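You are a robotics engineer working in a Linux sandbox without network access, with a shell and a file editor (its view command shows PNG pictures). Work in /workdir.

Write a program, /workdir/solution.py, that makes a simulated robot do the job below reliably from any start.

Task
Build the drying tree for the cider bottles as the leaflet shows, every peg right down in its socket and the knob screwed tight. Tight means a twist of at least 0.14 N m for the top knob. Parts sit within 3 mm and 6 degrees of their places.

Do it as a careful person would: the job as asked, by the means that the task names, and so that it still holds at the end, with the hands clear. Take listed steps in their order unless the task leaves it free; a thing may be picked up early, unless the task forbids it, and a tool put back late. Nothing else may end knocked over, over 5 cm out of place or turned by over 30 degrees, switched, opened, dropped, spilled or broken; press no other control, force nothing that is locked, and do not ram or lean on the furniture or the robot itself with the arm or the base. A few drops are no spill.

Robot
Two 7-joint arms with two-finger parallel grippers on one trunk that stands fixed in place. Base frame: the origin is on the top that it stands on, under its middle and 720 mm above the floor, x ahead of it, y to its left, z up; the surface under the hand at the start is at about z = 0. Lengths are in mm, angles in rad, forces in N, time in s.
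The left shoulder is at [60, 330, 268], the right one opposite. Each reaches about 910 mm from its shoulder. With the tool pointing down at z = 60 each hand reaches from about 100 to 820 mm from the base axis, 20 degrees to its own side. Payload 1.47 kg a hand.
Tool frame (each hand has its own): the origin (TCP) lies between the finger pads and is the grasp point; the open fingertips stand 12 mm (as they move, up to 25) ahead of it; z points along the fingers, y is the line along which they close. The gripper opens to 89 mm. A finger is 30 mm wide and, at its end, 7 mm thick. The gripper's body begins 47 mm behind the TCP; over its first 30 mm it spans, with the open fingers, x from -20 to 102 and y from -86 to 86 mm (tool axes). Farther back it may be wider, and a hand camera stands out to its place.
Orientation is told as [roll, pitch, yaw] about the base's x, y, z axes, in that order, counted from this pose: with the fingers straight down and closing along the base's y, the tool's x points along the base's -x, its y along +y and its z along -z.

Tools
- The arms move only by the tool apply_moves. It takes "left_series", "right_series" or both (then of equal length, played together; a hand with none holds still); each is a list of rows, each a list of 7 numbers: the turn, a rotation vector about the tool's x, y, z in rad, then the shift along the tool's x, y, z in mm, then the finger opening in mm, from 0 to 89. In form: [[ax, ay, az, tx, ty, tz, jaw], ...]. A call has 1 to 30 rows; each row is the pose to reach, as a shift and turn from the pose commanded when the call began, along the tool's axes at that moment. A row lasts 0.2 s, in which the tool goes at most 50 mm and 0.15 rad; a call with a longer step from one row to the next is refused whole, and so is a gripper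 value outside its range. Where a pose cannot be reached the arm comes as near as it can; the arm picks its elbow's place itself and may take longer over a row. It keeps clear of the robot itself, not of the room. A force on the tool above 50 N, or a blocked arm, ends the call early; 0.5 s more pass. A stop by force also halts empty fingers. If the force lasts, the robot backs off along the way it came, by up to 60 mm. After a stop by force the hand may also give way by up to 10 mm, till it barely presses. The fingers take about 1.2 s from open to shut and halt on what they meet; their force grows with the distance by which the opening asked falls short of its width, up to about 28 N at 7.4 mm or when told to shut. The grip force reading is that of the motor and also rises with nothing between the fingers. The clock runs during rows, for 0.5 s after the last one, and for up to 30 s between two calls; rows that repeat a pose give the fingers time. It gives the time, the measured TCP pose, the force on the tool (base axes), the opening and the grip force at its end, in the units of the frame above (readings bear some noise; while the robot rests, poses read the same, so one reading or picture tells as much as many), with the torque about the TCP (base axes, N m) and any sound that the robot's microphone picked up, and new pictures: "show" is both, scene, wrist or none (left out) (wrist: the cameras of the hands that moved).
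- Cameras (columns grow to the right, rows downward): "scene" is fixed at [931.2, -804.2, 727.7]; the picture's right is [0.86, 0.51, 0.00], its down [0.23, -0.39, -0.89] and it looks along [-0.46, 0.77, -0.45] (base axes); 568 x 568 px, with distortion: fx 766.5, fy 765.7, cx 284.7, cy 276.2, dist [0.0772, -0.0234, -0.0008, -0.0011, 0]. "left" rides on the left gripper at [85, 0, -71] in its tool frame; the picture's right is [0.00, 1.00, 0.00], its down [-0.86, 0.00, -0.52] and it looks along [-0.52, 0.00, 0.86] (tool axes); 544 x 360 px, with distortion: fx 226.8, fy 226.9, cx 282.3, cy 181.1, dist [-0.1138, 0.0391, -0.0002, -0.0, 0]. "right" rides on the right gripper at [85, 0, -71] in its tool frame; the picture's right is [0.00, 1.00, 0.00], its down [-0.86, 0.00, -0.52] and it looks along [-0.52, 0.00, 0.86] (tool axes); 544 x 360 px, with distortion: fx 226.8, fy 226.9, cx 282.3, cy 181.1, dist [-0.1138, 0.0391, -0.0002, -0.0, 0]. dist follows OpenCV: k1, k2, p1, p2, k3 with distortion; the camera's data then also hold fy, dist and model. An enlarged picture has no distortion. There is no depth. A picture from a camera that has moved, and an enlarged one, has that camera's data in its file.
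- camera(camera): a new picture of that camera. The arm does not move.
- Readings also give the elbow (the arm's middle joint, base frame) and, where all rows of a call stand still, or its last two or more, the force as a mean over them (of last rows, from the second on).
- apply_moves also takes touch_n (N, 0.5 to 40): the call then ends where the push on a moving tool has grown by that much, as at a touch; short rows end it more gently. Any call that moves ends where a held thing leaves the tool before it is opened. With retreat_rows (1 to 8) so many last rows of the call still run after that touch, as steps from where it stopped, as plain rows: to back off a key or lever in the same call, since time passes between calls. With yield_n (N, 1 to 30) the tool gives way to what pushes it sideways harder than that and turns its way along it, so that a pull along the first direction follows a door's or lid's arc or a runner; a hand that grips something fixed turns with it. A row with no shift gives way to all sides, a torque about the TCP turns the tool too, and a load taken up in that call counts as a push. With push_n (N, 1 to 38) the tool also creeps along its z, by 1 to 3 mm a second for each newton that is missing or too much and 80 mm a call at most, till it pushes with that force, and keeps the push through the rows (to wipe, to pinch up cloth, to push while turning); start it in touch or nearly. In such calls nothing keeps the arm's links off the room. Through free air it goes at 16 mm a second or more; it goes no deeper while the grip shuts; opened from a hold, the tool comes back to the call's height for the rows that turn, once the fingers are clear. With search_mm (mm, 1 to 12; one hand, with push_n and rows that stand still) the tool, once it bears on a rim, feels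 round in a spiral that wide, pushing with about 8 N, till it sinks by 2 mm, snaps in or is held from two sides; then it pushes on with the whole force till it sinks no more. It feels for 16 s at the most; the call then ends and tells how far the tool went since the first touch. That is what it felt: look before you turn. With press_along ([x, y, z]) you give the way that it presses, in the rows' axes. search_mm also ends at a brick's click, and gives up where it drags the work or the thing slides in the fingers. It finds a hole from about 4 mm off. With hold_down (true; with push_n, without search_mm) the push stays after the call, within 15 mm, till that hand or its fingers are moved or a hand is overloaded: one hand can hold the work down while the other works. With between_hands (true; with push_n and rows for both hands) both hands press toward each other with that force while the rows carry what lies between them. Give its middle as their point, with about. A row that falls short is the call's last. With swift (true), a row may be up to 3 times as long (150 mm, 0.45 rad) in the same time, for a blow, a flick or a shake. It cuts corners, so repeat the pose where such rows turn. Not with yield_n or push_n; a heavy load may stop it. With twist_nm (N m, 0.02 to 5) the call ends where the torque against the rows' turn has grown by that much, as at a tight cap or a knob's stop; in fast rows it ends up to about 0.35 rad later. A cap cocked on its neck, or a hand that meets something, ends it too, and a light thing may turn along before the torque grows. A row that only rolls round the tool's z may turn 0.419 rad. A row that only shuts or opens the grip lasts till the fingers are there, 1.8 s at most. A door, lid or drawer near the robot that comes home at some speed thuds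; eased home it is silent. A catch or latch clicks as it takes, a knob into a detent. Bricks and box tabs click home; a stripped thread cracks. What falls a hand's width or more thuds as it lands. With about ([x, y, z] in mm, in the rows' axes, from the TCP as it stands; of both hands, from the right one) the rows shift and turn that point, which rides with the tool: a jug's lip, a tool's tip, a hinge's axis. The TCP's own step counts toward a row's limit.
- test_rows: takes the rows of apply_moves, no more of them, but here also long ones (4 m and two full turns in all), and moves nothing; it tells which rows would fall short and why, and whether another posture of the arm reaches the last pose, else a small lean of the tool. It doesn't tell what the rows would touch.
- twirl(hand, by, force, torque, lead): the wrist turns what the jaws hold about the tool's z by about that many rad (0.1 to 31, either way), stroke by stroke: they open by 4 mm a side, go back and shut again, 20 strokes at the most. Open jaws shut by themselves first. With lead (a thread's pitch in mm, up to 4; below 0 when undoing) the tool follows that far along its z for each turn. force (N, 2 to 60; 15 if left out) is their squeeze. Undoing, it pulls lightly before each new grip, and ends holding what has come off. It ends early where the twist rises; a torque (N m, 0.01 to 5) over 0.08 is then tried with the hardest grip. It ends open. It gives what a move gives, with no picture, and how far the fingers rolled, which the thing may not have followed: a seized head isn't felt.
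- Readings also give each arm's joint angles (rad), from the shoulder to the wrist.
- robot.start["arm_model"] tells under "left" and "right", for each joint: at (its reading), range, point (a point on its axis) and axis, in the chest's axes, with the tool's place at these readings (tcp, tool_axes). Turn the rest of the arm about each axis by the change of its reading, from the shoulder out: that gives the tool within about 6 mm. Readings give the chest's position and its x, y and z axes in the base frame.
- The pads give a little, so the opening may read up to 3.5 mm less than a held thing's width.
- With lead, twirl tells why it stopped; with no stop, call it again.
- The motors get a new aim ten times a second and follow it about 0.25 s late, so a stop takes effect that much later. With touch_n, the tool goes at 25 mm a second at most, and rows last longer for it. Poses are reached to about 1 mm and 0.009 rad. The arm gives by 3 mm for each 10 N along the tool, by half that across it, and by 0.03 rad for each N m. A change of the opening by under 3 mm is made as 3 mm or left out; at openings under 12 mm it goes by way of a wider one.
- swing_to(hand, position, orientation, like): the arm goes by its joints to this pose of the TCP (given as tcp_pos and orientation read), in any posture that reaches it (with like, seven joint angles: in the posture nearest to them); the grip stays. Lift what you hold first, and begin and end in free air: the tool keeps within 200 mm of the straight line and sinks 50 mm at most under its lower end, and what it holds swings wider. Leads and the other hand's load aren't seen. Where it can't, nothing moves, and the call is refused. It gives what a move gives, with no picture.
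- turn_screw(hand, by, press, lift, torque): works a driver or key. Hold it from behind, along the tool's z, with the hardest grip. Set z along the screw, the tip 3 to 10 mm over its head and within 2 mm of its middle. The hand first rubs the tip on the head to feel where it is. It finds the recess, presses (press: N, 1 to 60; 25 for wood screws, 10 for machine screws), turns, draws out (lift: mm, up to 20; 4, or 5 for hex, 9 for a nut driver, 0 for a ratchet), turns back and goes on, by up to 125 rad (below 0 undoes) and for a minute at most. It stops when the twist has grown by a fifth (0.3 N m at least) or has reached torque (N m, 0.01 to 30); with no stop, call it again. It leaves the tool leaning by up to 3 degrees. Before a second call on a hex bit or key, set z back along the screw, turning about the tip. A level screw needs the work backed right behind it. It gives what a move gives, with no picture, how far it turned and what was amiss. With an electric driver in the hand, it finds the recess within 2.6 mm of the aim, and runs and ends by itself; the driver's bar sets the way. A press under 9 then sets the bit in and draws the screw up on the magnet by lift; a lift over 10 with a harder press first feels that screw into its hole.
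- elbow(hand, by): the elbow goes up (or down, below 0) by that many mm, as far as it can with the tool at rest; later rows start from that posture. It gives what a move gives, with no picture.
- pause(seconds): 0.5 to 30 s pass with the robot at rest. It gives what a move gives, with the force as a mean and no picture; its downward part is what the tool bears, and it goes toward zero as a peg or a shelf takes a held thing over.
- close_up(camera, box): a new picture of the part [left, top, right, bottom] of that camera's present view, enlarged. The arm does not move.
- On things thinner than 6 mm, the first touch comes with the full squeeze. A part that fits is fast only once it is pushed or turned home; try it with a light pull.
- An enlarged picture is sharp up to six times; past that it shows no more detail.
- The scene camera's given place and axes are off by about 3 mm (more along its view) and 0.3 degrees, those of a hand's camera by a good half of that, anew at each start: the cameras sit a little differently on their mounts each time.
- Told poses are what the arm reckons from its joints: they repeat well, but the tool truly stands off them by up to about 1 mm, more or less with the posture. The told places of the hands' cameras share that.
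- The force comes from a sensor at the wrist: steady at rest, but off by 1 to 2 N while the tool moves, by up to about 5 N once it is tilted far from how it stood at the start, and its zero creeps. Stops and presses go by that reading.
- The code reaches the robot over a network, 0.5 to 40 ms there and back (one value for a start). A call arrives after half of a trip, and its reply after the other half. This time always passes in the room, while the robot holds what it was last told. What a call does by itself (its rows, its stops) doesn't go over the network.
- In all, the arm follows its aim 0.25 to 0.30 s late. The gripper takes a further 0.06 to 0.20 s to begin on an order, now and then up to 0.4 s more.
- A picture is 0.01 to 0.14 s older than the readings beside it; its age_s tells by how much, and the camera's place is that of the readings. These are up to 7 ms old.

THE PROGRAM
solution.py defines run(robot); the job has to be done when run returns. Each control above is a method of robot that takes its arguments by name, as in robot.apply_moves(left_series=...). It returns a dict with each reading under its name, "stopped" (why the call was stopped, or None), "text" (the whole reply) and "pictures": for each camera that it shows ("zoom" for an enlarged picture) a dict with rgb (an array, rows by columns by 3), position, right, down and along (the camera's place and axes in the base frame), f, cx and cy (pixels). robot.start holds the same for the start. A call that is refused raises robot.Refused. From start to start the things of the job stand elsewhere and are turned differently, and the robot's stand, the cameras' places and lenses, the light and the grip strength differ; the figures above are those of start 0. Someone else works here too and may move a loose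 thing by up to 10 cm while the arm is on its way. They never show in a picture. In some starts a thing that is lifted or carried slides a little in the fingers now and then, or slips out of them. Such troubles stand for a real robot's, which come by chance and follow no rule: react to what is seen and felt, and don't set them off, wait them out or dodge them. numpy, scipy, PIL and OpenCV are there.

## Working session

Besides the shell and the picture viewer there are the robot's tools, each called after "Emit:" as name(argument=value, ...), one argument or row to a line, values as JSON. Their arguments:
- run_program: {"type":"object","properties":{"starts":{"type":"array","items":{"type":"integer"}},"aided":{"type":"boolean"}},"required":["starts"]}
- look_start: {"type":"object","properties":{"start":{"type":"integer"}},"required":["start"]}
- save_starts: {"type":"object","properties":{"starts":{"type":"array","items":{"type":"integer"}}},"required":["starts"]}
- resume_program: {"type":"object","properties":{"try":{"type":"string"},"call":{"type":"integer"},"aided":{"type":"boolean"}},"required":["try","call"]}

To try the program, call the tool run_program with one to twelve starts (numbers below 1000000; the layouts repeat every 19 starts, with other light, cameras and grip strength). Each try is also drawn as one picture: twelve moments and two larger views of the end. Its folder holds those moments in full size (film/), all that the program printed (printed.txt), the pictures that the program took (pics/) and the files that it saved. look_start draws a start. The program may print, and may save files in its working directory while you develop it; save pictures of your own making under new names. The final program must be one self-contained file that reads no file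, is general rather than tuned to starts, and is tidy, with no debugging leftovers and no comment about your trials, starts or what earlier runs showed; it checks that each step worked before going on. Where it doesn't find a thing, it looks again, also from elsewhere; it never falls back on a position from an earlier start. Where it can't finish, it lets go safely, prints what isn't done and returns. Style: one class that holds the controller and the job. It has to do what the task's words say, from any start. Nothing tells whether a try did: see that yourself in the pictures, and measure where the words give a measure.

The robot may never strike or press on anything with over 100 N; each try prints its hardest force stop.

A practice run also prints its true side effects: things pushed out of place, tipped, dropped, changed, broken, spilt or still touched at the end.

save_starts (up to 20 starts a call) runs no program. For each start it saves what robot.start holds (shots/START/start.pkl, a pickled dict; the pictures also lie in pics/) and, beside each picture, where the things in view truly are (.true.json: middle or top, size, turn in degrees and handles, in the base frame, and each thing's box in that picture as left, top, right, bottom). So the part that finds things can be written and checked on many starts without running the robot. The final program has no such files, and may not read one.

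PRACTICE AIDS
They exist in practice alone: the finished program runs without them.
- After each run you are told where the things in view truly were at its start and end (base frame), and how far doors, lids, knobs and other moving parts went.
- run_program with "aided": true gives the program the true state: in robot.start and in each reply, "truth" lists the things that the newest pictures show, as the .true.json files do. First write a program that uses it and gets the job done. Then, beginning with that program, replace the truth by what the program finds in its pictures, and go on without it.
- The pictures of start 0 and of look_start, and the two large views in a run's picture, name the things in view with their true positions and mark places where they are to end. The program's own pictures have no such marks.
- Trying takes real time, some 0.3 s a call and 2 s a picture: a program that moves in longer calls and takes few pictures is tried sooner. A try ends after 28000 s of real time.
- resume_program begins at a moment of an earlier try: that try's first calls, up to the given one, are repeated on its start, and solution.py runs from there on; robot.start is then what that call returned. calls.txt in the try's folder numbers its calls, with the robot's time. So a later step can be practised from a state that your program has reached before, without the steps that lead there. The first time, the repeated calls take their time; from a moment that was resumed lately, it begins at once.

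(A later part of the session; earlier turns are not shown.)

View /workdir/tmp/a.png

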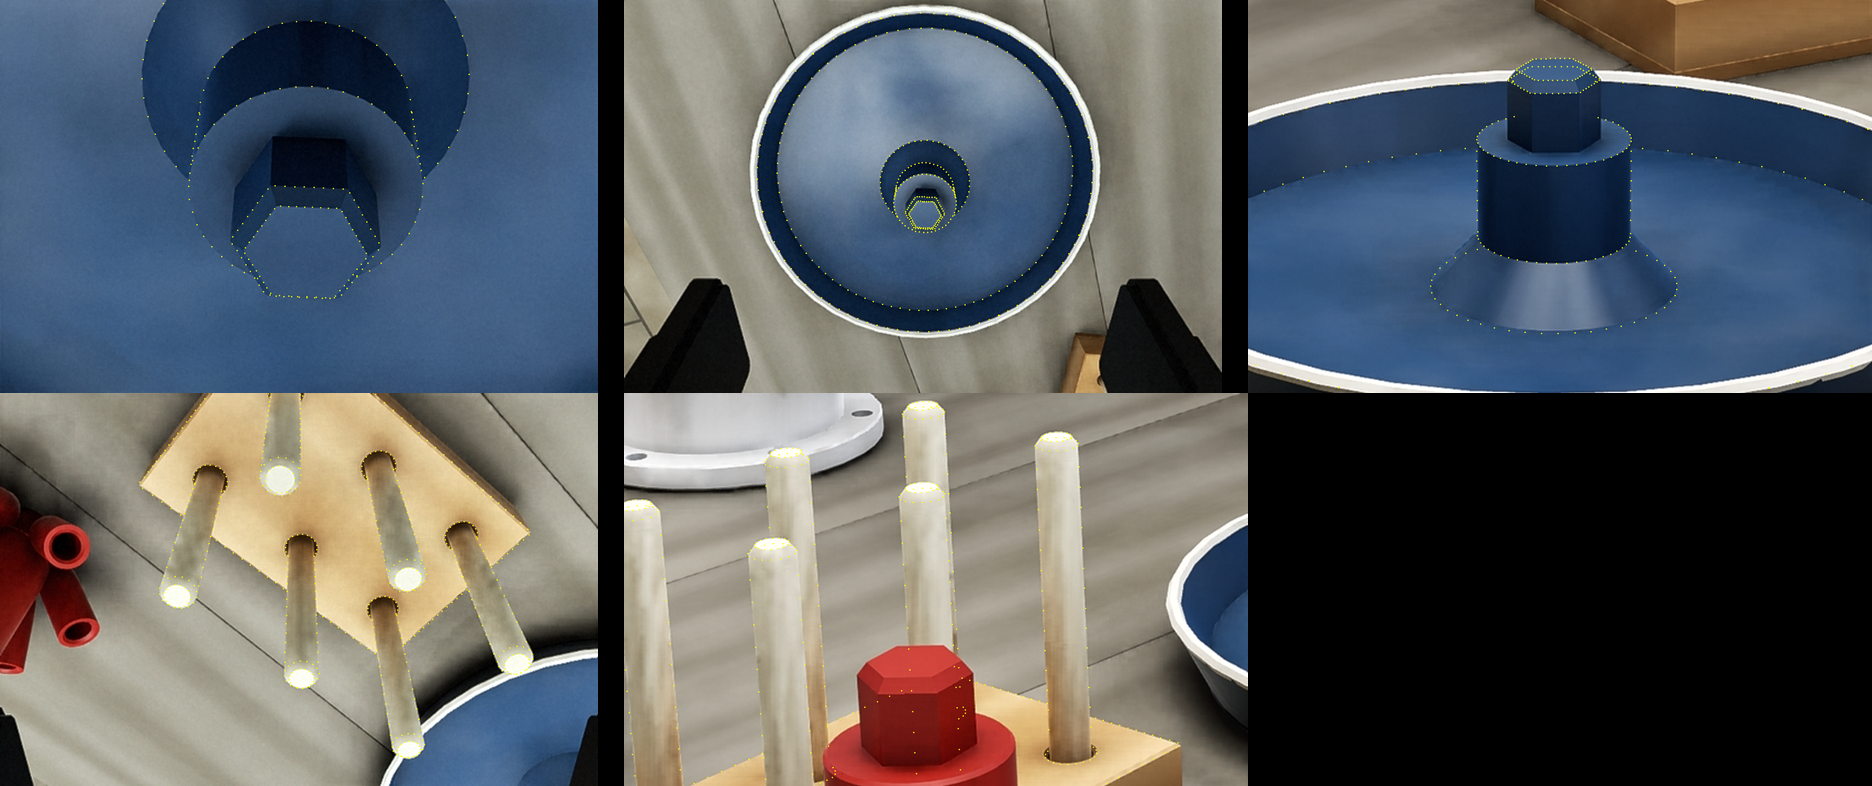

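```bash
cd /workdir; ls -la . src dev; cat src/a_head.py
```

```text
.:
total 60
drwxr-xr-x  9 agent agent  4096 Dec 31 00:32 .
drwxr-xr-x 22 root  root   4096 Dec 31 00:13 ..
drwxr-xr-x  2 agent agent  4096 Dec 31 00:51 dev
drwxr-xr-x  2 agent agent  4096 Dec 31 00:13 pics
drwxr-xr-x  8 agent agent  4096 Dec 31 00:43 runs
drwxr-xr-x 21 agent agent  4096 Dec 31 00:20 shots
-rw-r--r--  1 agent agent 17927 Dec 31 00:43 solution.py
drwxr-xr-x  2 agent agent  4096 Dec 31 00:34 src
drwxr-xr-x  3 agent agent  4096 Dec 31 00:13 start0
drwxr-xr-x  2 agent agent  4096 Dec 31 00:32 tmp

dev:
total 88
drwxr-xr-x 2 agent agent 4096 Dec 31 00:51 .
drwxr-xr-x 9 agent agent 4096 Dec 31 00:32 ..
-rw-r--r-- 1 agent agent 2535 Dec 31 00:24 base.py
-rw-r--r-- 1 agent agent 1739 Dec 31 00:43 dbg0.py
-rw-r--r-- 1 agent agent 1437 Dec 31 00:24 e1.py
-rw-r--r-- 1 agent agent 1050 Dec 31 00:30 e2.py
-rw-r--r-- 1 agent agent 2776 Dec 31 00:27 fit_geo.py
-rw-r--r-- 1 agent agent 2800 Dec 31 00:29 fit_geo2.py
-rw-r--r-- 1 agent agent 3784 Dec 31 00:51 fit_geo3.py
-rw-r--r-- 1 agent agent 1125 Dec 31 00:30 grid.py
-rw-r--r-- 1 agent agent  504 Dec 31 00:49 jlib.py
-rw-r--r-- 1 agent agent  740 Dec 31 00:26 mont.py
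-rw-r--r-- 1 agent agent  697 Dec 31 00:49 ov.py
-rw-r--r-- 1 agent agent 5564 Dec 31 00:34 p1.py
-rw-r--r-- 1 agent agent  387 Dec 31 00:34 p1_init.py
-rw-r--r-- 1 agent agent  463 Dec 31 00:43 p2.py
-rw-r--r-- 1 agent agent 1411 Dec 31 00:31 pole.py
-rw-r--r-- 1 agent agent 1949 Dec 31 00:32 reach.py
-rw-r--r-- 1 agent agent 1838 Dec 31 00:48 reach2.py
-rw-r--r-- 1 agent agent  718 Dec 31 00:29 top.py
-rw-r--r-- 1 agent agent 3451 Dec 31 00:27 vis0.py

src:
total 28
drwxr-xr-x 2 agent agent 4096 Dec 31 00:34 .
drwxr-xr-x 9 agent agent 4096 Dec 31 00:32 ..
-rw-r--r-- 1 agent agent 2960 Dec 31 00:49 a_head.py
-rw-r--r-- 1 agent agent 7846 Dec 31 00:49 c_kin.py
-rw-r--r-- 1 agent agent 4549 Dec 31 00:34 d_move.py
"""Builds the bottle drying tree: red tier, six pegs, green tier, knob, six more pegs.

Lengths are in mm and angles in rad. A pose is a 4 x 4 matrix in the base frame.
"""
import cv2
import numpy as np
from scipy.spatial.transform import Rotation

HANDS = ("left", "right")
X, Y, Z = np.eye(3)
DOWN = np.diag([-1.0, 1.0, -1.0])  # tool axes at orientation [0, 0, 0]

# The parts.
DISH_R, HUB_TOP, HEX_H = 124.0, 50.0, 20.0
TRUNK_R, TIER_H, STUD_H = 21.0, 115.0, 10.0
SOCKET_TILT, MOUTH_R, MOUTH_Z, SOCKET_DEPTH = np.radians(35), 45.8, 45.1, 30.0
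PEG_R, PEG_L, PEG_FOOT, PEG_PITCH, BLOCK_TOP = 6.0, 120.0, 6.0, 52.0, 30.0
KNOB_R, KNOB_H = 19.0, 36.0

# The hand as balls (x, y, z, radius) in the tool frame, without the fingers.
HAND_BALLS = [(0, y, z, r) for y in (-24, 24) for z, r in ((-72, 29), (-118, 36))] + [
    (92, 0, -82, 24), (58, 0, -108, 14), (-36, 0, -98, 25), (0, 0, -168, 48), (0, 0, -238, 47)]
# The robot's own mast and its clamp as capsules (end, end, radius).
MAST = [((0, 10, 100), (-165, 10, 700), 30), ((-165, 10, 700), (-150, 10, 830), 45),
        ((-110, 5, 105), (80, 5, 105), 28), ((0, 0, 0), (0, 0, 50), 58)]


def unit(v):
    v = np.asarray(v, float)
    return v / np.maximum(np.linalg.norm(v, axis=-1, keepdims=True), 1e-12)


def turn(rotvec):
    return Rotation.from_rotvec(rotvec).as_matrix()


def frame(at=(0, 0, 0), axes=np.eye(3)):
    pose = np.eye(4)
    pose[:3, :3], pose[:3, 3] = axes, at
    return pose


def upright(at, yaw):
    return frame(at, turn(Z * yaw))


def place(pose, points):
    return np.asarray(points, float) @ pose[:3, :3].T + pose[:3, 3]


def inverse(pose):
    return frame(-pose[:3, :3].T @ pose[:3, 3], pose[:3, :3].T)


def shifted(pose, by):
    """The pose shifted along the base's axes."""
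    return frame(pose[:3, 3] + by, pose[:3, :3])


def ahead(pose, mm):
    """The pose shifted along its own z."""
    return pose @ frame(Z * mm)


def wrap(angle, period=2 * np.pi):
    return (angle + period / 2) % period - period / 2


def yaw_of(pose):
    return np.arctan2(pose[1, 0], pose[0, 0])


def tilt_of(pose):
    return np.arccos(np.clip(pose[2, 2], -1, 1))


def gap_to_capsules(points, capsules):
    """Distance of each point from the nearest of the capsules (end, end, radius)."""
    a, b, r = (np.array(column, float) for column in zip(*capsules))
    flat, along = points.reshape(-1, 3), b - a
    length2 = (along ** 2).sum(1) + 1e-9
    reach = flat @ along.T - (a * along).sum(1)
    t = np.clip(reach / length2, 0, 1)
    to_a = (flat ** 2).sum(1)[:, None] - 2 * flat @ a.T + (a ** 2).sum(1)
    gaps = np.sqrt(np.maximum(to_a - 2 * t * reach + t * t * length2, 0)) - r
    return gaps.min(1).reshape(points.shape[:-1])


def socket_frame(tier, k):
    """Pose of the mouth of a tier's socket k: z points into it and x up toward the trunk."""
    return tier @ upright((0, 0, 0), k * np.pi / 3) @ frame(
        (MOUTH_R, 0, MOUTH_Z), turn(Y * SOCKET_TILT) @ DOWN)
```

```bash
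cd /workdir; cat src/c_kin.py src/d_move.py
```

```text
    # ------------------------------------------------------------------ arm model

    def read_arm(self, hand):
        """Joint axes and a hull of balls for one arm, in the base frame at its first readings."""
        model = self.robot.start["arm_model"][hand]
        chest = frame(self.state["chest position"], np.array(self.state["chest axes"]).T)
        point, axis = place(chest, model["point"]), unit(np.array(model["axis"]) @ chest[:3, :3].T)
        tool = chest @ frame(model["tcp"], Rotation.from_matrix(np.array(model["tool_axes"]).T).as_matrix())
        shoulder, elbow, wrist = point[0], point[3], point[5]
        bend = wrist + axis[4] * ((elbow - wrist) @ axis[4])
        chains = [(0, shoulder * (1, 1, 0), shoulder, 50, 6),
                  (2, shoulder + 60 * axis[1], shoulder + 60 * axis[1] + 0.3 * (point[2] - shoulder), 52, 2),
                  (3, (shoulder + point[2]) / 2, point[2], 54, 3),
                  (3, elbow - 40 * axis[3], elbow + 40 * axis[3], 52, 2),
                  (4, bend, (bend + 3 * wrist) / 4, 50, 5),
                  (5, wrist - 25 * axis[5], wrist + 25 * axis[5], 48, 2)]
        balls = [(link, p, r) for link, a, b, r, n in chains for p in np.linspace(a, b, n)]
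        return dict(at=np.array(model["at"]), limits=np.array(model["range"]), point=point, axis=axis,
                    tool=tool, link=np.array([b[0] for b in balls]),
                    centre=np.array([b[1] for b in balls]), radius=np.array([b[2] for b in balls], float))

    def links(self, hand, joints):
        """For n postures: how each link has moved from the model's posture, n x 8 x 4 x 4."""
        arm = self.arms[hand]
        angles = np.atleast_2d(joints) - arm["at"]
        moved = np.tile(np.eye(4), (len(angles), 8, 1, 1))
        for i in range(7):
            step = np.tile(np.eye(4), (len(angles), 1, 1))
            step[:, :3, :3] = turn(angles[:, i, None] * arm["axis"][i])
            step[:, :3, 3] = arm["point"][i] - step[:, :3, :3] @ arm["point"][i]
            moved[:, i + 1] = moved[:, i] @ step
        return moved

    def tool_at(self, hand, joints):
        return self.links(hand, joints)[:, 7] @ self.arms[hand]["tool"]

    def solve(self, hand, poses, joints, rounds=25):
        """Postures near the given ones that reach the poses, and which of them do."""
        arm, joints = self.arms[hand], np.array(joints, float)
        for _ in range(rounds):
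            moved = self.links(hand, joints)
            tool = moved[:, 7] @ arm["tool"]
            spin = Rotation.from_matrix(poses[:, :3, :3] @ tool[:, :3, :3].transpose(0, 2, 1)).as_rotvec()
            miss = np.hstack([(poses[:, :3, 3] - tool[:, :3, 3]) / 300, spin])
            axis = np.einsum("nkij,kj->nki", moved[:, :7, :3, :3], arm["axis"])
            point = np.einsum("nkij,kj->nki", moved[:, :7, :3, :3], arm["point"]) + moved[:, :7, :3, 3]
            jacobian = np.concatenate([np.cross(axis, tool[:, None, :3, 3] - point) / 300, axis], 2)
            inner = jacobian.transpose(0, 2, 1) @ jacobian + 2e-3 * np.eye(6)
            step = (jacobian @ np.linalg.solve(inner, miss[..., None]))[..., 0]
            joints += step / np.maximum(1, np.abs(step).max(1, keepdims=True) / 0.5)
            joints[:, :6] = np.clip(joints[:, :6], *arm["limits"][:6].T)
        return joints, np.linalg.norm(miss, axis=1) < 3e-3

    def hull(self, hand, joints, jaw, load=()):
        """Centres (n x m x 3) and radii of the balls round the arm, the hand and its load."""
        arm, moved = self.arms[hand], self.links(hand, joints)
        fingers = [ball for side in (-1, 1) for ball in (
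            (0, side * (46 + 0.3 * jaw), -35 - 0.3 * jaw, 15), (0, side * (16 + jaw / 2), -22, 18),
            (-8, side * (6 + jaw / 2), 14 - jaw / 8, 12), (8, side * (6 + jaw / 2), 14 - jaw / 8, 12))]
        carried = np.array(HAND_BALLS + fingers + list(load), float)
        moved = moved[:, np.r_[arm["link"], np.full(len(carried), 7)]]
        centre = np.vstack([arm["centre"], place(arm["tool"], carried[:, :3])])
        return (np.einsum("nkij,kj->nki", moved[..., :3, :3], centre) + moved[..., :3, 3],
                np.r_[arm["radius"], carried[:, 3]])

    def clearance(self, hand, joints, jaw, load=(), working=False, alone=False):
        """Least room round the arm in each posture. At work the fingers may touch the parts."""
        centre, radius = self.hull(hand, joints, jaw, load)
        link = self.arms[hand]["link"]
        first_hand = len(link)
        inner, outer = np.flatnonzero(link <= 1), np.flatnonzero(link == 3)[1]
        robot = list(MAST)
        for other in set(HANDS) - {hand}:
            places, radii = self.hull(other, self.joints(other), self.jaw[other])
            robot += [(p, p, r) for p, r in zip(places[0], radii)][:len(inner) if alone else None]
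        gap = gap_to_capsules(centre[:, outer:], robot) - radius[outer:]
        room = gap.min(1)
        for i in [*inner, outer - 1, outer]:
            own = np.linalg.norm(centre[:, first_hand - 2:] - centre[:, i, None], axis=2)
            room = np.minimum(room, (own - radius[first_hand - 2:] - radius[i]).min(1))
        last = first_hand + len(HAND_BALLS) if working else len(radius)
        centre, radius = centre[:, outer:last], radius[outer:last]
        gap = np.minimum(gap_to_capsules(centre, self.obstacles()), self.room_over_table(centre))
        return np.minimum(room, (gap - radius).min(1))

    def room_over_table(self, points):
        """Room above the table. Away from the parts, where the leaflet may lean, it counts as filled."""
        height = points[..., 2]
        ground = self.clear_ground()
        aside = gap_to_capsules(points * (1, 1, 0), ground) if ground else np.full_like(height, 1e3)
        return np.minimum(height, np.maximum(height - 280, 0.5 * height - 0.87 * aside + 25))

    def strain(self, hand, joints):
        """Cost of postures: near a limit, with a straight wrist or elbow, or with the elbow swung out."""
        arm = self.arms[hand]
        spare = np.minimum(joints - arm["limits"][:, 0], arm["limits"][:, 1] - joints)
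        cost = (np.maximum(0, 0.6 - spare) ** 2).sum(1) * 12 + 1e3 * (spare.min(1) < 0.1)
        cost += 12 * np.maximum(0, 0.6 - joints[:, 5]) ** 2 + 12 * np.maximum(0, 0.8 - joints[:, 3]) ** 2
        return cost + 0.4 * joints[:, 2] ** 2 + 0.3 * joints[:, 4] ** 2 + 0.05 * joints[:, 6] ** 2

    def postures(self, hand, courses, jaw, load=(), alone=False):
        """Best posture at the start of each course (a few poses passed in turn), and its cost."""
        arm, courses = self.arms[hand], np.array(courses)
        swivels = (-0.9, -0.4, 0, 0.4, 0.9)
        poses = np.repeat(courses, len(swivels), 0)
        wrist = poses[:, 0, :3, 3] - 240 * poses[:, 0, :3, 2] - arm["point"][0]
        bearing, side = np.arctan2(wrist[:, 1], wrist[:, 0]), np.sign(arm["axis"][0, 2])
        swivel = np.tile(swivels, len(courses))
        joints = np.tile([0, 0, 0, 1.7, 0, 1.3, 0], (len(poses), 1))
        joints[:, 0], joints[:, 2] = side * (bearing + swivel), -side * swivel
        joints[:, 6] = wrap(side * (bearing - np.arctan2(poses[:, 0, 1, 0], poses[:, 0, 0, 0])))
        cost = np.zeros(len(poses))
        for i in range(poses.shape[1]):
            joints, reached = self.solve(hand, poses[:, i], joints, 10 if i else 25)
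            if i == 0:
                joints[:, 6] = wrap(joints[:, 6])
                first = joints.copy()
            room = self.clearance(hand, joints, jaw, load, i > 0, alone)
            cost = np.maximum(cost, self.strain(hand, joints) + (np.maximum(0, 40 - room) / 16) ** 2
                              + 1e3 * (~reached | (room < 4)))
        best = np.arange(len(courses)) * len(swivels) + cost.reshape(-1, len(swivels)).argmin(1)
        return first[best], cost[best]

    # ------------------------------------------------------------------ moving

    def call(self, control, **arguments):
        reply = getattr(self.robot, control)(**arguments)
        self.state.update(reply)
        return reply

    def pose(self, hand):
        axes = Rotation.from_euler("xyz", self.state[hand + "_orientation"]).as_matrix() @ DOWN
        return frame(self.state[hand + "_tcp_pos"], axes)

    def joints(self, hand):
        return np.array(self.state[hand + "_joint angles"])

    def force(self, hand):
        return np.array(self.state[hand + "_contact_force"])

    def line(self, hand, goal, pace=30.0, settle=0, **options):
        """Goes straight to the goal at pace mm a row. Returns why it stopped early, or None."""
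        step = inverse(self.pose(hand)) @ goal
        shift, spin = step[:3, 3], Rotation.from_matrix(step[:3, :3]).as_rotvec()
        count = int(np.clip(np.ceil(max(np.linalg.norm(shift) / pace, np.linalg.norm(spin) / 0.12)),
                            1, 30 - settle))
        shares = [*np.arange(1, count + 1) / count] + [1.0] * settle
        rows = [[*(share * spin).tolist(), *(share * shift).tolist(), float(self.jaw[hand])] for share in shares]
        return self.call("apply_moves", **{hand + "_series": rows}, **options)["stopped"]

    def set_jaw(self, hand, opening):
        """Opens or shuts the fingers and returns their opening."""
        self.jaw[hand] = opening
        self.call("apply_moves", **{hand + "_series": [[0.0] * 6 + [float(opening)]] * 2})
        return self.state[hand + "_grip_width"]

    def route(self, hand, goal, load):
        """Postures that lead to the goal posture with room all along the way, or None."""
        start, jaw = self.joints(hand), self.jaw[hand]
        ends = self.clearance(hand, np.array([start, goal]), jaw, load)
        shares = np.linspace(0, 1, 13)[:, None]

        def flaws(routes):
            legs = routes[:, :-1, None] * (1 - shares) + routes[:, 1:, None] * shares
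            ways = legs.reshape(len(routes), -1, 7)
            room = self.clearance(hand, ways.reshape(-1, 7), jaw, load).reshape(ways.shape[:2])
            gone = np.cumsum(np.linalg.norm(np.diff(ways, axis=1, prepend=ways[:, :1]), axis=2), 1)
            wanted = np.minimum(35, np.minimum(ends[0] - 4 + 25 * gone, ends[1] - 4 + 25 * (gone[:, -1:] - gone)))
            return np.maximum(0, wanted - room).max(1) + 0.5 * gone[:, -1], (wanted - room).max(1)

        best, best_cost, best_lack = np.array([start, goal]), np.inf, np.inf
        for attempt in range(8):
            if attempt == 0:
                routes = np.linspace(start, goal, 4)[None]
            else:
                routes = np.repeat(best[None], 40, 0)
                spread = self.dice.uniform(0.1, 1, (40, 1, 1)) * (0.4, 0.4, 0.2, 0.4, 0.3, 0.4, 0.5)
                routes[:, 1:3] += spread * (self.dice.normal(size=(40, 1, 7)) + 0.6 * self.dice.normal(size=(40, 2, 7)))
                limits = self.arms[hand]["limits"]
                routes[:, 1:3] = np.clip(routes[:, 1:3], limits[:, 0] + 0.15, limits[:, 1] - 0.15)
            cost, lack = flaws(routes)
            i = cost.argmin()
            if cost[i] < best_cost:
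                best, best_cost, best_lack = routes[i], cost[i], lack[i]
            if best_lack <= 0:
                return best[1:] if attempt else best[-1:]
        return best[1:] if best_lack < 12 else None

    def swing(self, hand, goal, joints, splits=2):
        """Goes by the joints to a posture; a way that the robot finds too curved is taken in halves."""
        try:
            return self.call("swing_to", hand=hand, position=goal[:3, 3].tolist(), like=joints.tolist(),
                             orientation=Rotation.from_matrix(goal[:3, :3] @ DOWN).as_euler("xyz").tolist())["stopped"]
        except self.robot.Refused:
            if not splits:
                return "refused"
        half = (self.joints(hand) + joints) / 2
        return (self.swing(hand, self.tool_at(hand, half)[0], half, splits - 1)
                or self.swing(hand, goal, joints, splits - 1))

    def travel(self, hand, goal, joints, load=()):
        """Takes the hand through free air to the goal, in the given posture."""
        route = self.route(hand, joints, load)
        if route is None:
            return "no route"
        for via in route[:-1]:
            stopped = self.swing(hand, self.tool_at(hand, via)[0], via)
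            if stopped:
                return stopped
        return self.swing(hand, goal, joints)
```

```bash
cd /workdir; cat dev/p1.py dev/p1_init.py dev/dbg0.py dev/vis0.py dev/jlib.py dev/mont.py
```

```text
LOG=open('log.txt','w')
np.set_printoptions(suppress=True,precision=2,linewidth=200)
def log(*a): print(*a,file=LOG,flush=True)
import pickle
class D(J):
    def call(s,control,**a):
        try: r=J.call(s,control,**a)
        except s.robot.Refused as e: log('REFUSED',control,e); raise
        h=a.get('hand') or ('left' if 'left_series' in a else 'right')
        if h+'_tcp_pos' in r:
            extra=[l for l in r['text'].split('\n') if not l.startswith(('left_','right_','chest','t:'))]
            log(' ',r['t'],control[:5],h[0],{k:v for k,v in a.items() if 'series' not in k and k not in('hand','like','orientation','position')},r[h+'_tcp_pos'],r[h+'_orientation'],'F',r[h+'_contact_force'],'M',r[h+'_moment'],'w',r[h+'_grip_width'],r[h+'_grasp_force'],r['stopped'] or '',extra or '')
        return r
    def T(s,n): return [t for t in s.state['truth'] if t['name']==n]
    def go(s,h,courses,load=()):
        q,c=s.postures(h,courses,s.jaw[h],load); i=c.argmin(); log('go',h,c[i],q[i],courses[i][0][:3,3]); r=s.travel(h,courses[i][0],q[i],load); log('  ->',r,s.joints(h)); return i
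    def shot(s,cam,name,P=None,rad=60):
        pic=s.call('camera',camera=cam)['pictures'][cam]; out=dict(pic=pic,truth=s.state['truth'],st={k:v for k,v in s.state.items() if k not in('pictures','truth')})
        if P is not None:
            d=P-pic['position']; z=d@pic['along']; u=np.array([d@pic['right'],d@pic['down']])/z*pic['f']+[pic['cx'],pic['cy']]; a=max(rad*pic['f']/z,20)
            H,W=pic['rgb'].shape[:2]; ax=a*W/H
            out['zoom']=s.call('close_up',camera=cam,box=[int(b) for b in(max(0,u[0]-ax),max(0,u[1]-a),min(W,u[0]+ax),min(H,u[1]+a))])['pictures']['zoom']
        pickle.dump(out,open(name+'.pkl','wb'))
def run(robot):
    s=D(robot); g=lambda n,i=0: upright(np.array(s.T(n)[i]['centre'])*(1,1,0),np.radians(s.T(n)[i]['yaw']))
    dish,red,green,knob=[g(n) for n in('drip dish','red tier','green tier','top knob')]; pegs=[g('bottle peg',i)[:3,3] for i in range(12)]; Dp=dish[:3,3]
    s.ground=[(Dp,Dp,130)]+[(Dp,p,60) for p in pegs+[red[:3,3],green[:3,3],knob[:3,3]]]
    tier=lambda T:[(T[:3,3],T[:3,3]+115*Z,21),(T[:3,3]+10*Z,T[:3,3]+11*Z,55)]
    s.obs={i:[(p,p+120*Z,6)] for i,p in enumerate(pegs)}; s.obs.update(red=tier(red),green=tier(green),dish=[(Dp,Dp+50*Z,21)])
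    rolls=np.arange(12)*np.pi/6
    park=lambda h:s.go(h,[[frame((300,470 if h=='left' else -470,400),turn(Z*r)@DOWN)] for r in rolls])
    def put_tier(h,name,T,goal):
        C=[[T@frame(Z*z,turn(Z*(r+np.pi/6))@DOWN) for z in(190,100)] for r in rolls[::2]]
        i=s.go(h,C); s.line(h,C[i][1]); s.line(h,C[i][1]); s.set_jaw(h,0); G=inverse(s.pose(h))@T; del s.obs[name]
        s.line(h,shifted(s.pose(h),150*Z),settle=3); log(s.T(name+' tier'))
        load=[(0,0,75,55),(0,0,30,25)]
        C=[[goal@upright(Z*z,r)@inverse(G) for z in(70,25)] for r in rolls[::2]]
        i=s.go(h,C,load); s.shot(h,name+'_hover',goal[:3,3]+50*Z,100); s.line(h,C[i][1]); s.line(h,C[i][1],settle=3); log(s.T(name+' tier'),goal[:3,3])
        s.line(h,shifted(C[i][1],-28*Z),pace=2,touch_n=6); log('want',shifted(C[i][1],-25*Z)[:3,3]); s.call('pause',seconds=0.5,); 
        s.line(h,s.pose(h),settle=6,push_n=15)
        s.set_jaw(h,70); s.line(h,shifted(s.pose(h),80*Z)); s.shot(h,name+'_on',goal[:3,3]+50*Z,80); log(s.T(name+' tier'),s.T('drip dish')); s.obs[name]=tier(goal)
    park('left'); R=dish@upright(50*Z,0); put_tier('right','red',red,R)
    def put_peg(h,j,tierT,k):
        s.set_jaw(h,30); C=[[frame(pegs[j]+Z*z,turn(Z*r)@DOWN) for z in(170,111)] for r in rolls]
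        i=s.go(h,C); s.shot(h,f'peg{j}_pre',pegs[j]+80*Z,60); s.line(h,C[i][1]); s.line(h,C[i][1]); s.set_jaw(h,0); del s.obs[j]; s.line(h,shifted(s.pose(h),50*Z),pace=10); s.line(h,shifted(s.pose(h),90*Z),settle=3)
        load=[(0,0,z,8) for z in range(30,106,15)]; S=socket_frame(tierT,k)
        C=[[ahead(S@upright((0,0,0),r),z) for z in(-145,-110)] for r in rolls]
        i=s.go(h,C,load); s.line(h,C[i][1]); s.line(h,C[i][1],settle=3); s.shot(h,f'peg{j}_in',S[:3,3],70); log(s.T('bottle peg')[j],S[:3,3])
        for d in(12,24,45):
            if s.line(h,ahead(C[i][1],d),pace=2,touch_n=6): break
        log('depth',(inverse(S)@s.pose(h))[:3,3]+105*Z); s.call('pause',seconds=0.5)
        s.line(h,s.pose(h),settle=6,push_n=15); log('depth',(inverse(S)@s.pose(h))[:3,3]+105*Z,s.T('drip dish'))
        s.set_jaw(h,30); s.line(h,ahead(s.pose(h),-60)); s.shot(h,f'peg{j}_done',S[:3,3],80); log(s.T('bottle peg')[j]); s.obs[j]=[(S[:3,3],ahead(S,-90)[:3,3],6)]
    az=lambda T,a:int(np.argmin([abs(wrap(yaw_of(T)+k*np.pi/3-a)) for k in range(6)]))
    put_peg('right',2,R,az(R,-1.0)); put_peg('right',1,R,az(R,-2.1))
    park('right'); Gn=R@upright(115*Z,np.pi/6); put_tier('left','green',green,Gn)
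    h='left'; s.set_jaw(h,70); C=[[knob@frame(Z*z,turn(Z*(r+np.pi/12))@DOWN) for z in(110,38)] for r in rolls]
    i=s.go(h,C); s.line(h,C[i][1]); s.line(h,C[i][1]); s.set_jaw(h,0); s.line(h,shifted(s.pose(h),80*Z),settle=3)
    C=[[Gn@frame(Z*z,turn(Z*r)@DOWN) for z in(210,170)] for r in rolls]
    i=s.go(h,C,[(0,0,20,25)]); s.line(h,C[i][1]); s.line(h,C[i][1],settle=3); s.shot(h,'knob_pre',Gn[:3,3]+125*Z,50)
    s.line(h,shifted(C[i][1],-20*Z),pace=2,touch_n=4); s.call('pause',seconds=0.5); log(s.T('top knob'))
    for _ in range(3):
        r=s.call('twirl',hand=h,by=20,force=20,torque=0.25,lead=2); log(s.T('top knob'),s.T('drip dish'),s.T('green tier'))
    s.line(h,shifted(s.pose(h),60*Z)); s.shot('scene','knob_done',Gn[:3,3]+125*Z,50)
    put_peg('left',6,Gn,az(Gn,1.0))


class J:
    def __init__(self, robot):
        self.robot, self.state = robot, dict(robot.start)
        self.jaw = {h: 89.0 for h in HANDS}
        self.arms = {h: self.read_arm(h) for h in HANDS}
        self.dice = np.random.default_rng(0)
        self.obs={}
    def obstacles(self): return [c for v in self.obs.values() for c in v]
    def clear_ground(self): return self.ground

LOG=open('log.txt','w')
np.set_printoptions(suppress=True,precision=2,linewidth=200)
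def log(*a): print(*a,file=LOG,flush=True)
import pickle
class D(J):
    def call(s,control,**a):
        try: r=J.call(s,control,**a)
        except s.robot.Refused as e: log('REFUSED',control,e); raise
        h=a.get('hand') or ('left' if 'left_series' in a else 'right')
        if h+'_tcp_pos' in r:
            extra=[l for l in r['text'].split('\n') if not l.startswith(('left','right','chest','t:'))]
            log(' ',r['t'],control[:5],h[0],{k:v for k,v in a.items() if 'series' not in k and k not in('hand','like','orientation','position')},r[h+'_tcp_pos'],r[h+'_orientation'],'F',r[h+'_contact_force'],'M',r[h+'_moment'],'w',r[h+'_grip_width'],r[h+'_grasp_force'],(r['stopped'] or '')[:60],extra or '')
        return r
    def T(s,n): return [t for t in s.state['truth'] if t['name']==n]
    def go(s,h,courses,load=()):
        q,c=s.postures(h,courses,s.jaw[h],load); i=c.argmin(); log('go',h,c[i],q[i],courses[i][0][:3,3]); r=s.travel(h,courses[i][0],q[i],load); log('  ->',r,s.joints(h)); return i
    def shot(s,cam,name,P=None,rad=60):
        pic=s.call('camera',camera=cam)['pictures'][cam]; out=dict(pic=pic,truth=s.state['truth'],st={k:v for k,v in s.state.items() if k not in('pictures','truth')})
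        if P is not None:
            d=P-pic['position']; z=d@pic['along']; u=np.array([d@pic['right'],d@pic['down']])/z*pic['f']+[pic['cx'],pic['cy']]; a=max(rad*pic['f']/z,20)
            H,W=pic['rgb'].shape[:2]; ax=a*W/H
            out['zoom']=s.call('close_up',camera=cam,box=[int(b) for b in(max(0,u[0]-ax),max(0,u[1]-a),min(W,u[0]+ax),min(H,u[1]+a))])['pictures']['zoom']
        pickle.dump(out,open(name+'.pkl','wb'))
import numpy as np, cv2, pickle
from scipy.spatial.transform import Rotation as Rot
from scipy.optimize import least_squares
def Rz(a): return Rot.from_rotvec([0,0,a]).as_matrix()
def unit(v): v=np.asarray(v,float); return v/np.linalg.norm(v,axis=-1,keepdims=True)
class View:
    def __init__(s,pic):
        s.rgb=pic['rgb']; s.C=np.array(pic['position'],float); s.R=np.array([pic['right'],pic['down'],pic['along']],float)
        u,_,vt=np.linalg.svd(s.R); s.R=u@vt
        s.f=np.array([pic['f'],pic.get('fy',pic['f'])]); s.c=np.array([pic['cx'],pic['cy']]); s.k=pic.get('dist',np.zeros(5))
        s.img=cv2.GaussianBlur(np.sqrt(s.rgb.astype(np.float32)/255+0.01),(0,0),0.8)
    def proj(s,P):
        d=(np.asarray(P)-s.C)@s.R.T; x=d[...,:2]/d[...,2:]; r2=(x*x).sum(-1,keepdims=True)
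        return x*(1+s.k[0]*r2+s.k[1]*r2*r2)*s.f+s.c
    def ray(s,uv):
        x=(np.asarray(uv,float)-s.c)/s.f; y=x.copy()
        for _ in range(8):
            r2=(y*y).sum(-1,keepdims=True); y=x/(1+s.k[0]*r2+s.k[1]*r2*r2)
        return unit(np.concatenate([y,np.ones_like(y[...,:1])],-1)@s.R)
    def onz(s,uv,z):
        d=s.ray(uv); return s.C+d*((z-s.C[2])/d[...,2:])
def basis(a):
    a=unit(a); u=unit(np.cross(a,[0,0,1.]) if abs(a[2])<0.99 else [1.,0,0]); return u,np.cross(a,u)
def circle(c,a,r,n):
    u,v=basis(a); t=np.arange(n)[:,None]*2*np.pi/n
    return c+r*(np.cos(t)*u+np.sin(t)*v), -np.sin(t)*u+np.cos(t)*v
def seg(a,b,n):
    t=(np.arange(n)[:,None]+.5)/n; return a+t*(b-a), np.tile(unit(b-a),(n,1))
def sil(a,b,r,C,n):
    ax=unit(b-a); d=C-a; d=d-ax*(d@ax); D=np.linalg.norm(d); u=d/D; v=np.cross(ax,u); c=min(r/D,.99); sn=np.sqrt(1-c*c)
    A=seg(a+r*(c*u+sn*v),b+r*(c*u+sn*v),n); Bq=seg(a+r*(c*u-sn*v),b+r*(c*u-sn*v),n)
    return np.vstack([A[0],Bq[0]]),np.vstack([A[1],Bq[1]])
def hidden(P,C,cyls,eps=1.0):
    d=C-P; L=np.linalg.norm(d,axis=1); d=d/L[:,None]; h=np.zeros(len(P),bool)
    for a,b,r in cyls:
        ax=b-a; H=np.linalg.norm(ax); ax=ax/H; o=P-a; oz=o@ax; dz=d@ax; dz=np.where(abs(dz)<1e-9,1e-9,dz)
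        op=o-oz[:,None]*ax; dp=d-dz[:,None]*ax
        A=(dp*dp).sum(1)+1e-12; Bq=(op*dp).sum(1); D=Bq*Bq-A*((op*op).sum(1)-r*r); sq=np.sqrt(np.maximum(D,0))
        t0=np.maximum((-Bq-sq)/A,np.minimum(-oz/dz,(H-oz)/dz)); t1=np.minimum((-Bq+sq)/A,np.maximum(-oz/dz,(H-oz)/dz))
        h|=(D>0)&(np.minimum(t1,L)>np.maximum(t0,eps))
    return h
def match(v,P,T,w):
    u=v.proj(P); t=unit(v.proj(P+0.1*T)-u); n=np.stack([-t[:,1],t[:,0]],1)
    st=0.5; o=np.arange(-w-1,w+1.01,st)
    prof=0
    for k in(-1.5,0,1.5):
        q=(u[:,None]+n[:,None]*o[None,:,None]+k*t[:,None]).astype(np.float32)
        prof=prof+cv2.remap(v.img,q[...,0],q[...,1],cv2.INTER_LINEAR,borderMode=cv2.BORDER_REPLICATE)/3
    g=np.linalg.norm(prof[:,2:]-prof[:,:-2],axis=2); o=o[1:-1]
    pk=np.zeros_like(g,bool); pk[:,1:-1]=(g[:,1:-1]>=g[:,:-2])&(g[:,1:-1]>g[:,2:])
    sc=np.sqrt(g)*pk*np.exp(-0.5*(o/(0.7*w))**2); i=np.clip(sc.argmax(1),1,len(o)-2); j=np.arange(len(i))
    a,b,c=g[j,i-1],g[j,i],g[j,i+1]; off=o[i]+st*0.5*(a-c)/np.minimum(a-2*b+c,-1e-9)
    H,W=v.rgb.shape[:2]
    ok=(sc[j,i]>0)&(b>0.012)&(u[:,0]>3)&(u[:,0]<W-4)&(u[:,1]>3)&(u[:,1]<H-4)
    return u+n*np.where(ok,off,0)[:,None],n,ok
def draw(v,P,s=2,col=(255,255,0),im=None):
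    if im is None: im=cv2.resize(v.rgb,None,fx=s,fy=s,interpolation=cv2.INTER_CUBIC)
    for u in v.proj(P): cv2.circle(im,tuple(int(x) for x in np.round((u+.5)*s-.5)),1,col,-1)
    return im
import pickle,json,time,sys
src=open('src/a_head.py').read()+"\nclass J:\n"+open('src/c_kin.py').read()
exec(src)
np.set_printoptions(suppress=True,precision=1,linewidth=200)
class Rb: pass
def mk(i):
    j=J(); j.robot=Rb(); j.robot.start=j.state=pickle.load(open(f'shots/{i}/start.pkl','rb')); j.arms={h:j.read_arm(h) for h in HANDS}; j.jaw=dict(left=89,right=89)
    j.joints=lambda h: np.array(j.state[h+'_joint angles'])
    return j,json.load(open(f'shots/{i}/pics/000_scene.true.json'))['things']
import sys,pickle
from PIL import Image
def mont(ims,cols,out,scale=1):
    ims=[Image.fromarray(i) if not isinstance(i,Image.Image) else i for i in ims]
    if scale!=1: ims=[i.resize((int(i.size[0]*scale),int(i.size[1]*scale)),Image.LANCZOS) for i in ims]
    W=max(i.size[0] for i in ims);H=max(i.size[1] for i in ims)
    m=Image.new('RGB',(W*cols,H*((len(ims)+cols-1)//cols)))
    for j,i in enumerate(ims): m.paste(i,((j%cols)*W,(j//cols)*H))
    m.save(out)
if __name__=='__main__':
    ims=[]
    for f in sys.argv[3:]:
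        if f.endswith('.pkl'):
            d=pickle.load(open(f,'rb')); ims.append(d.get('zoom',d['pic'])['rgb'])
        else: ims.append(Image.open(f).convert('RGB'))
    mont(ims,int(sys.argv[2]),sys.argv[1])
```

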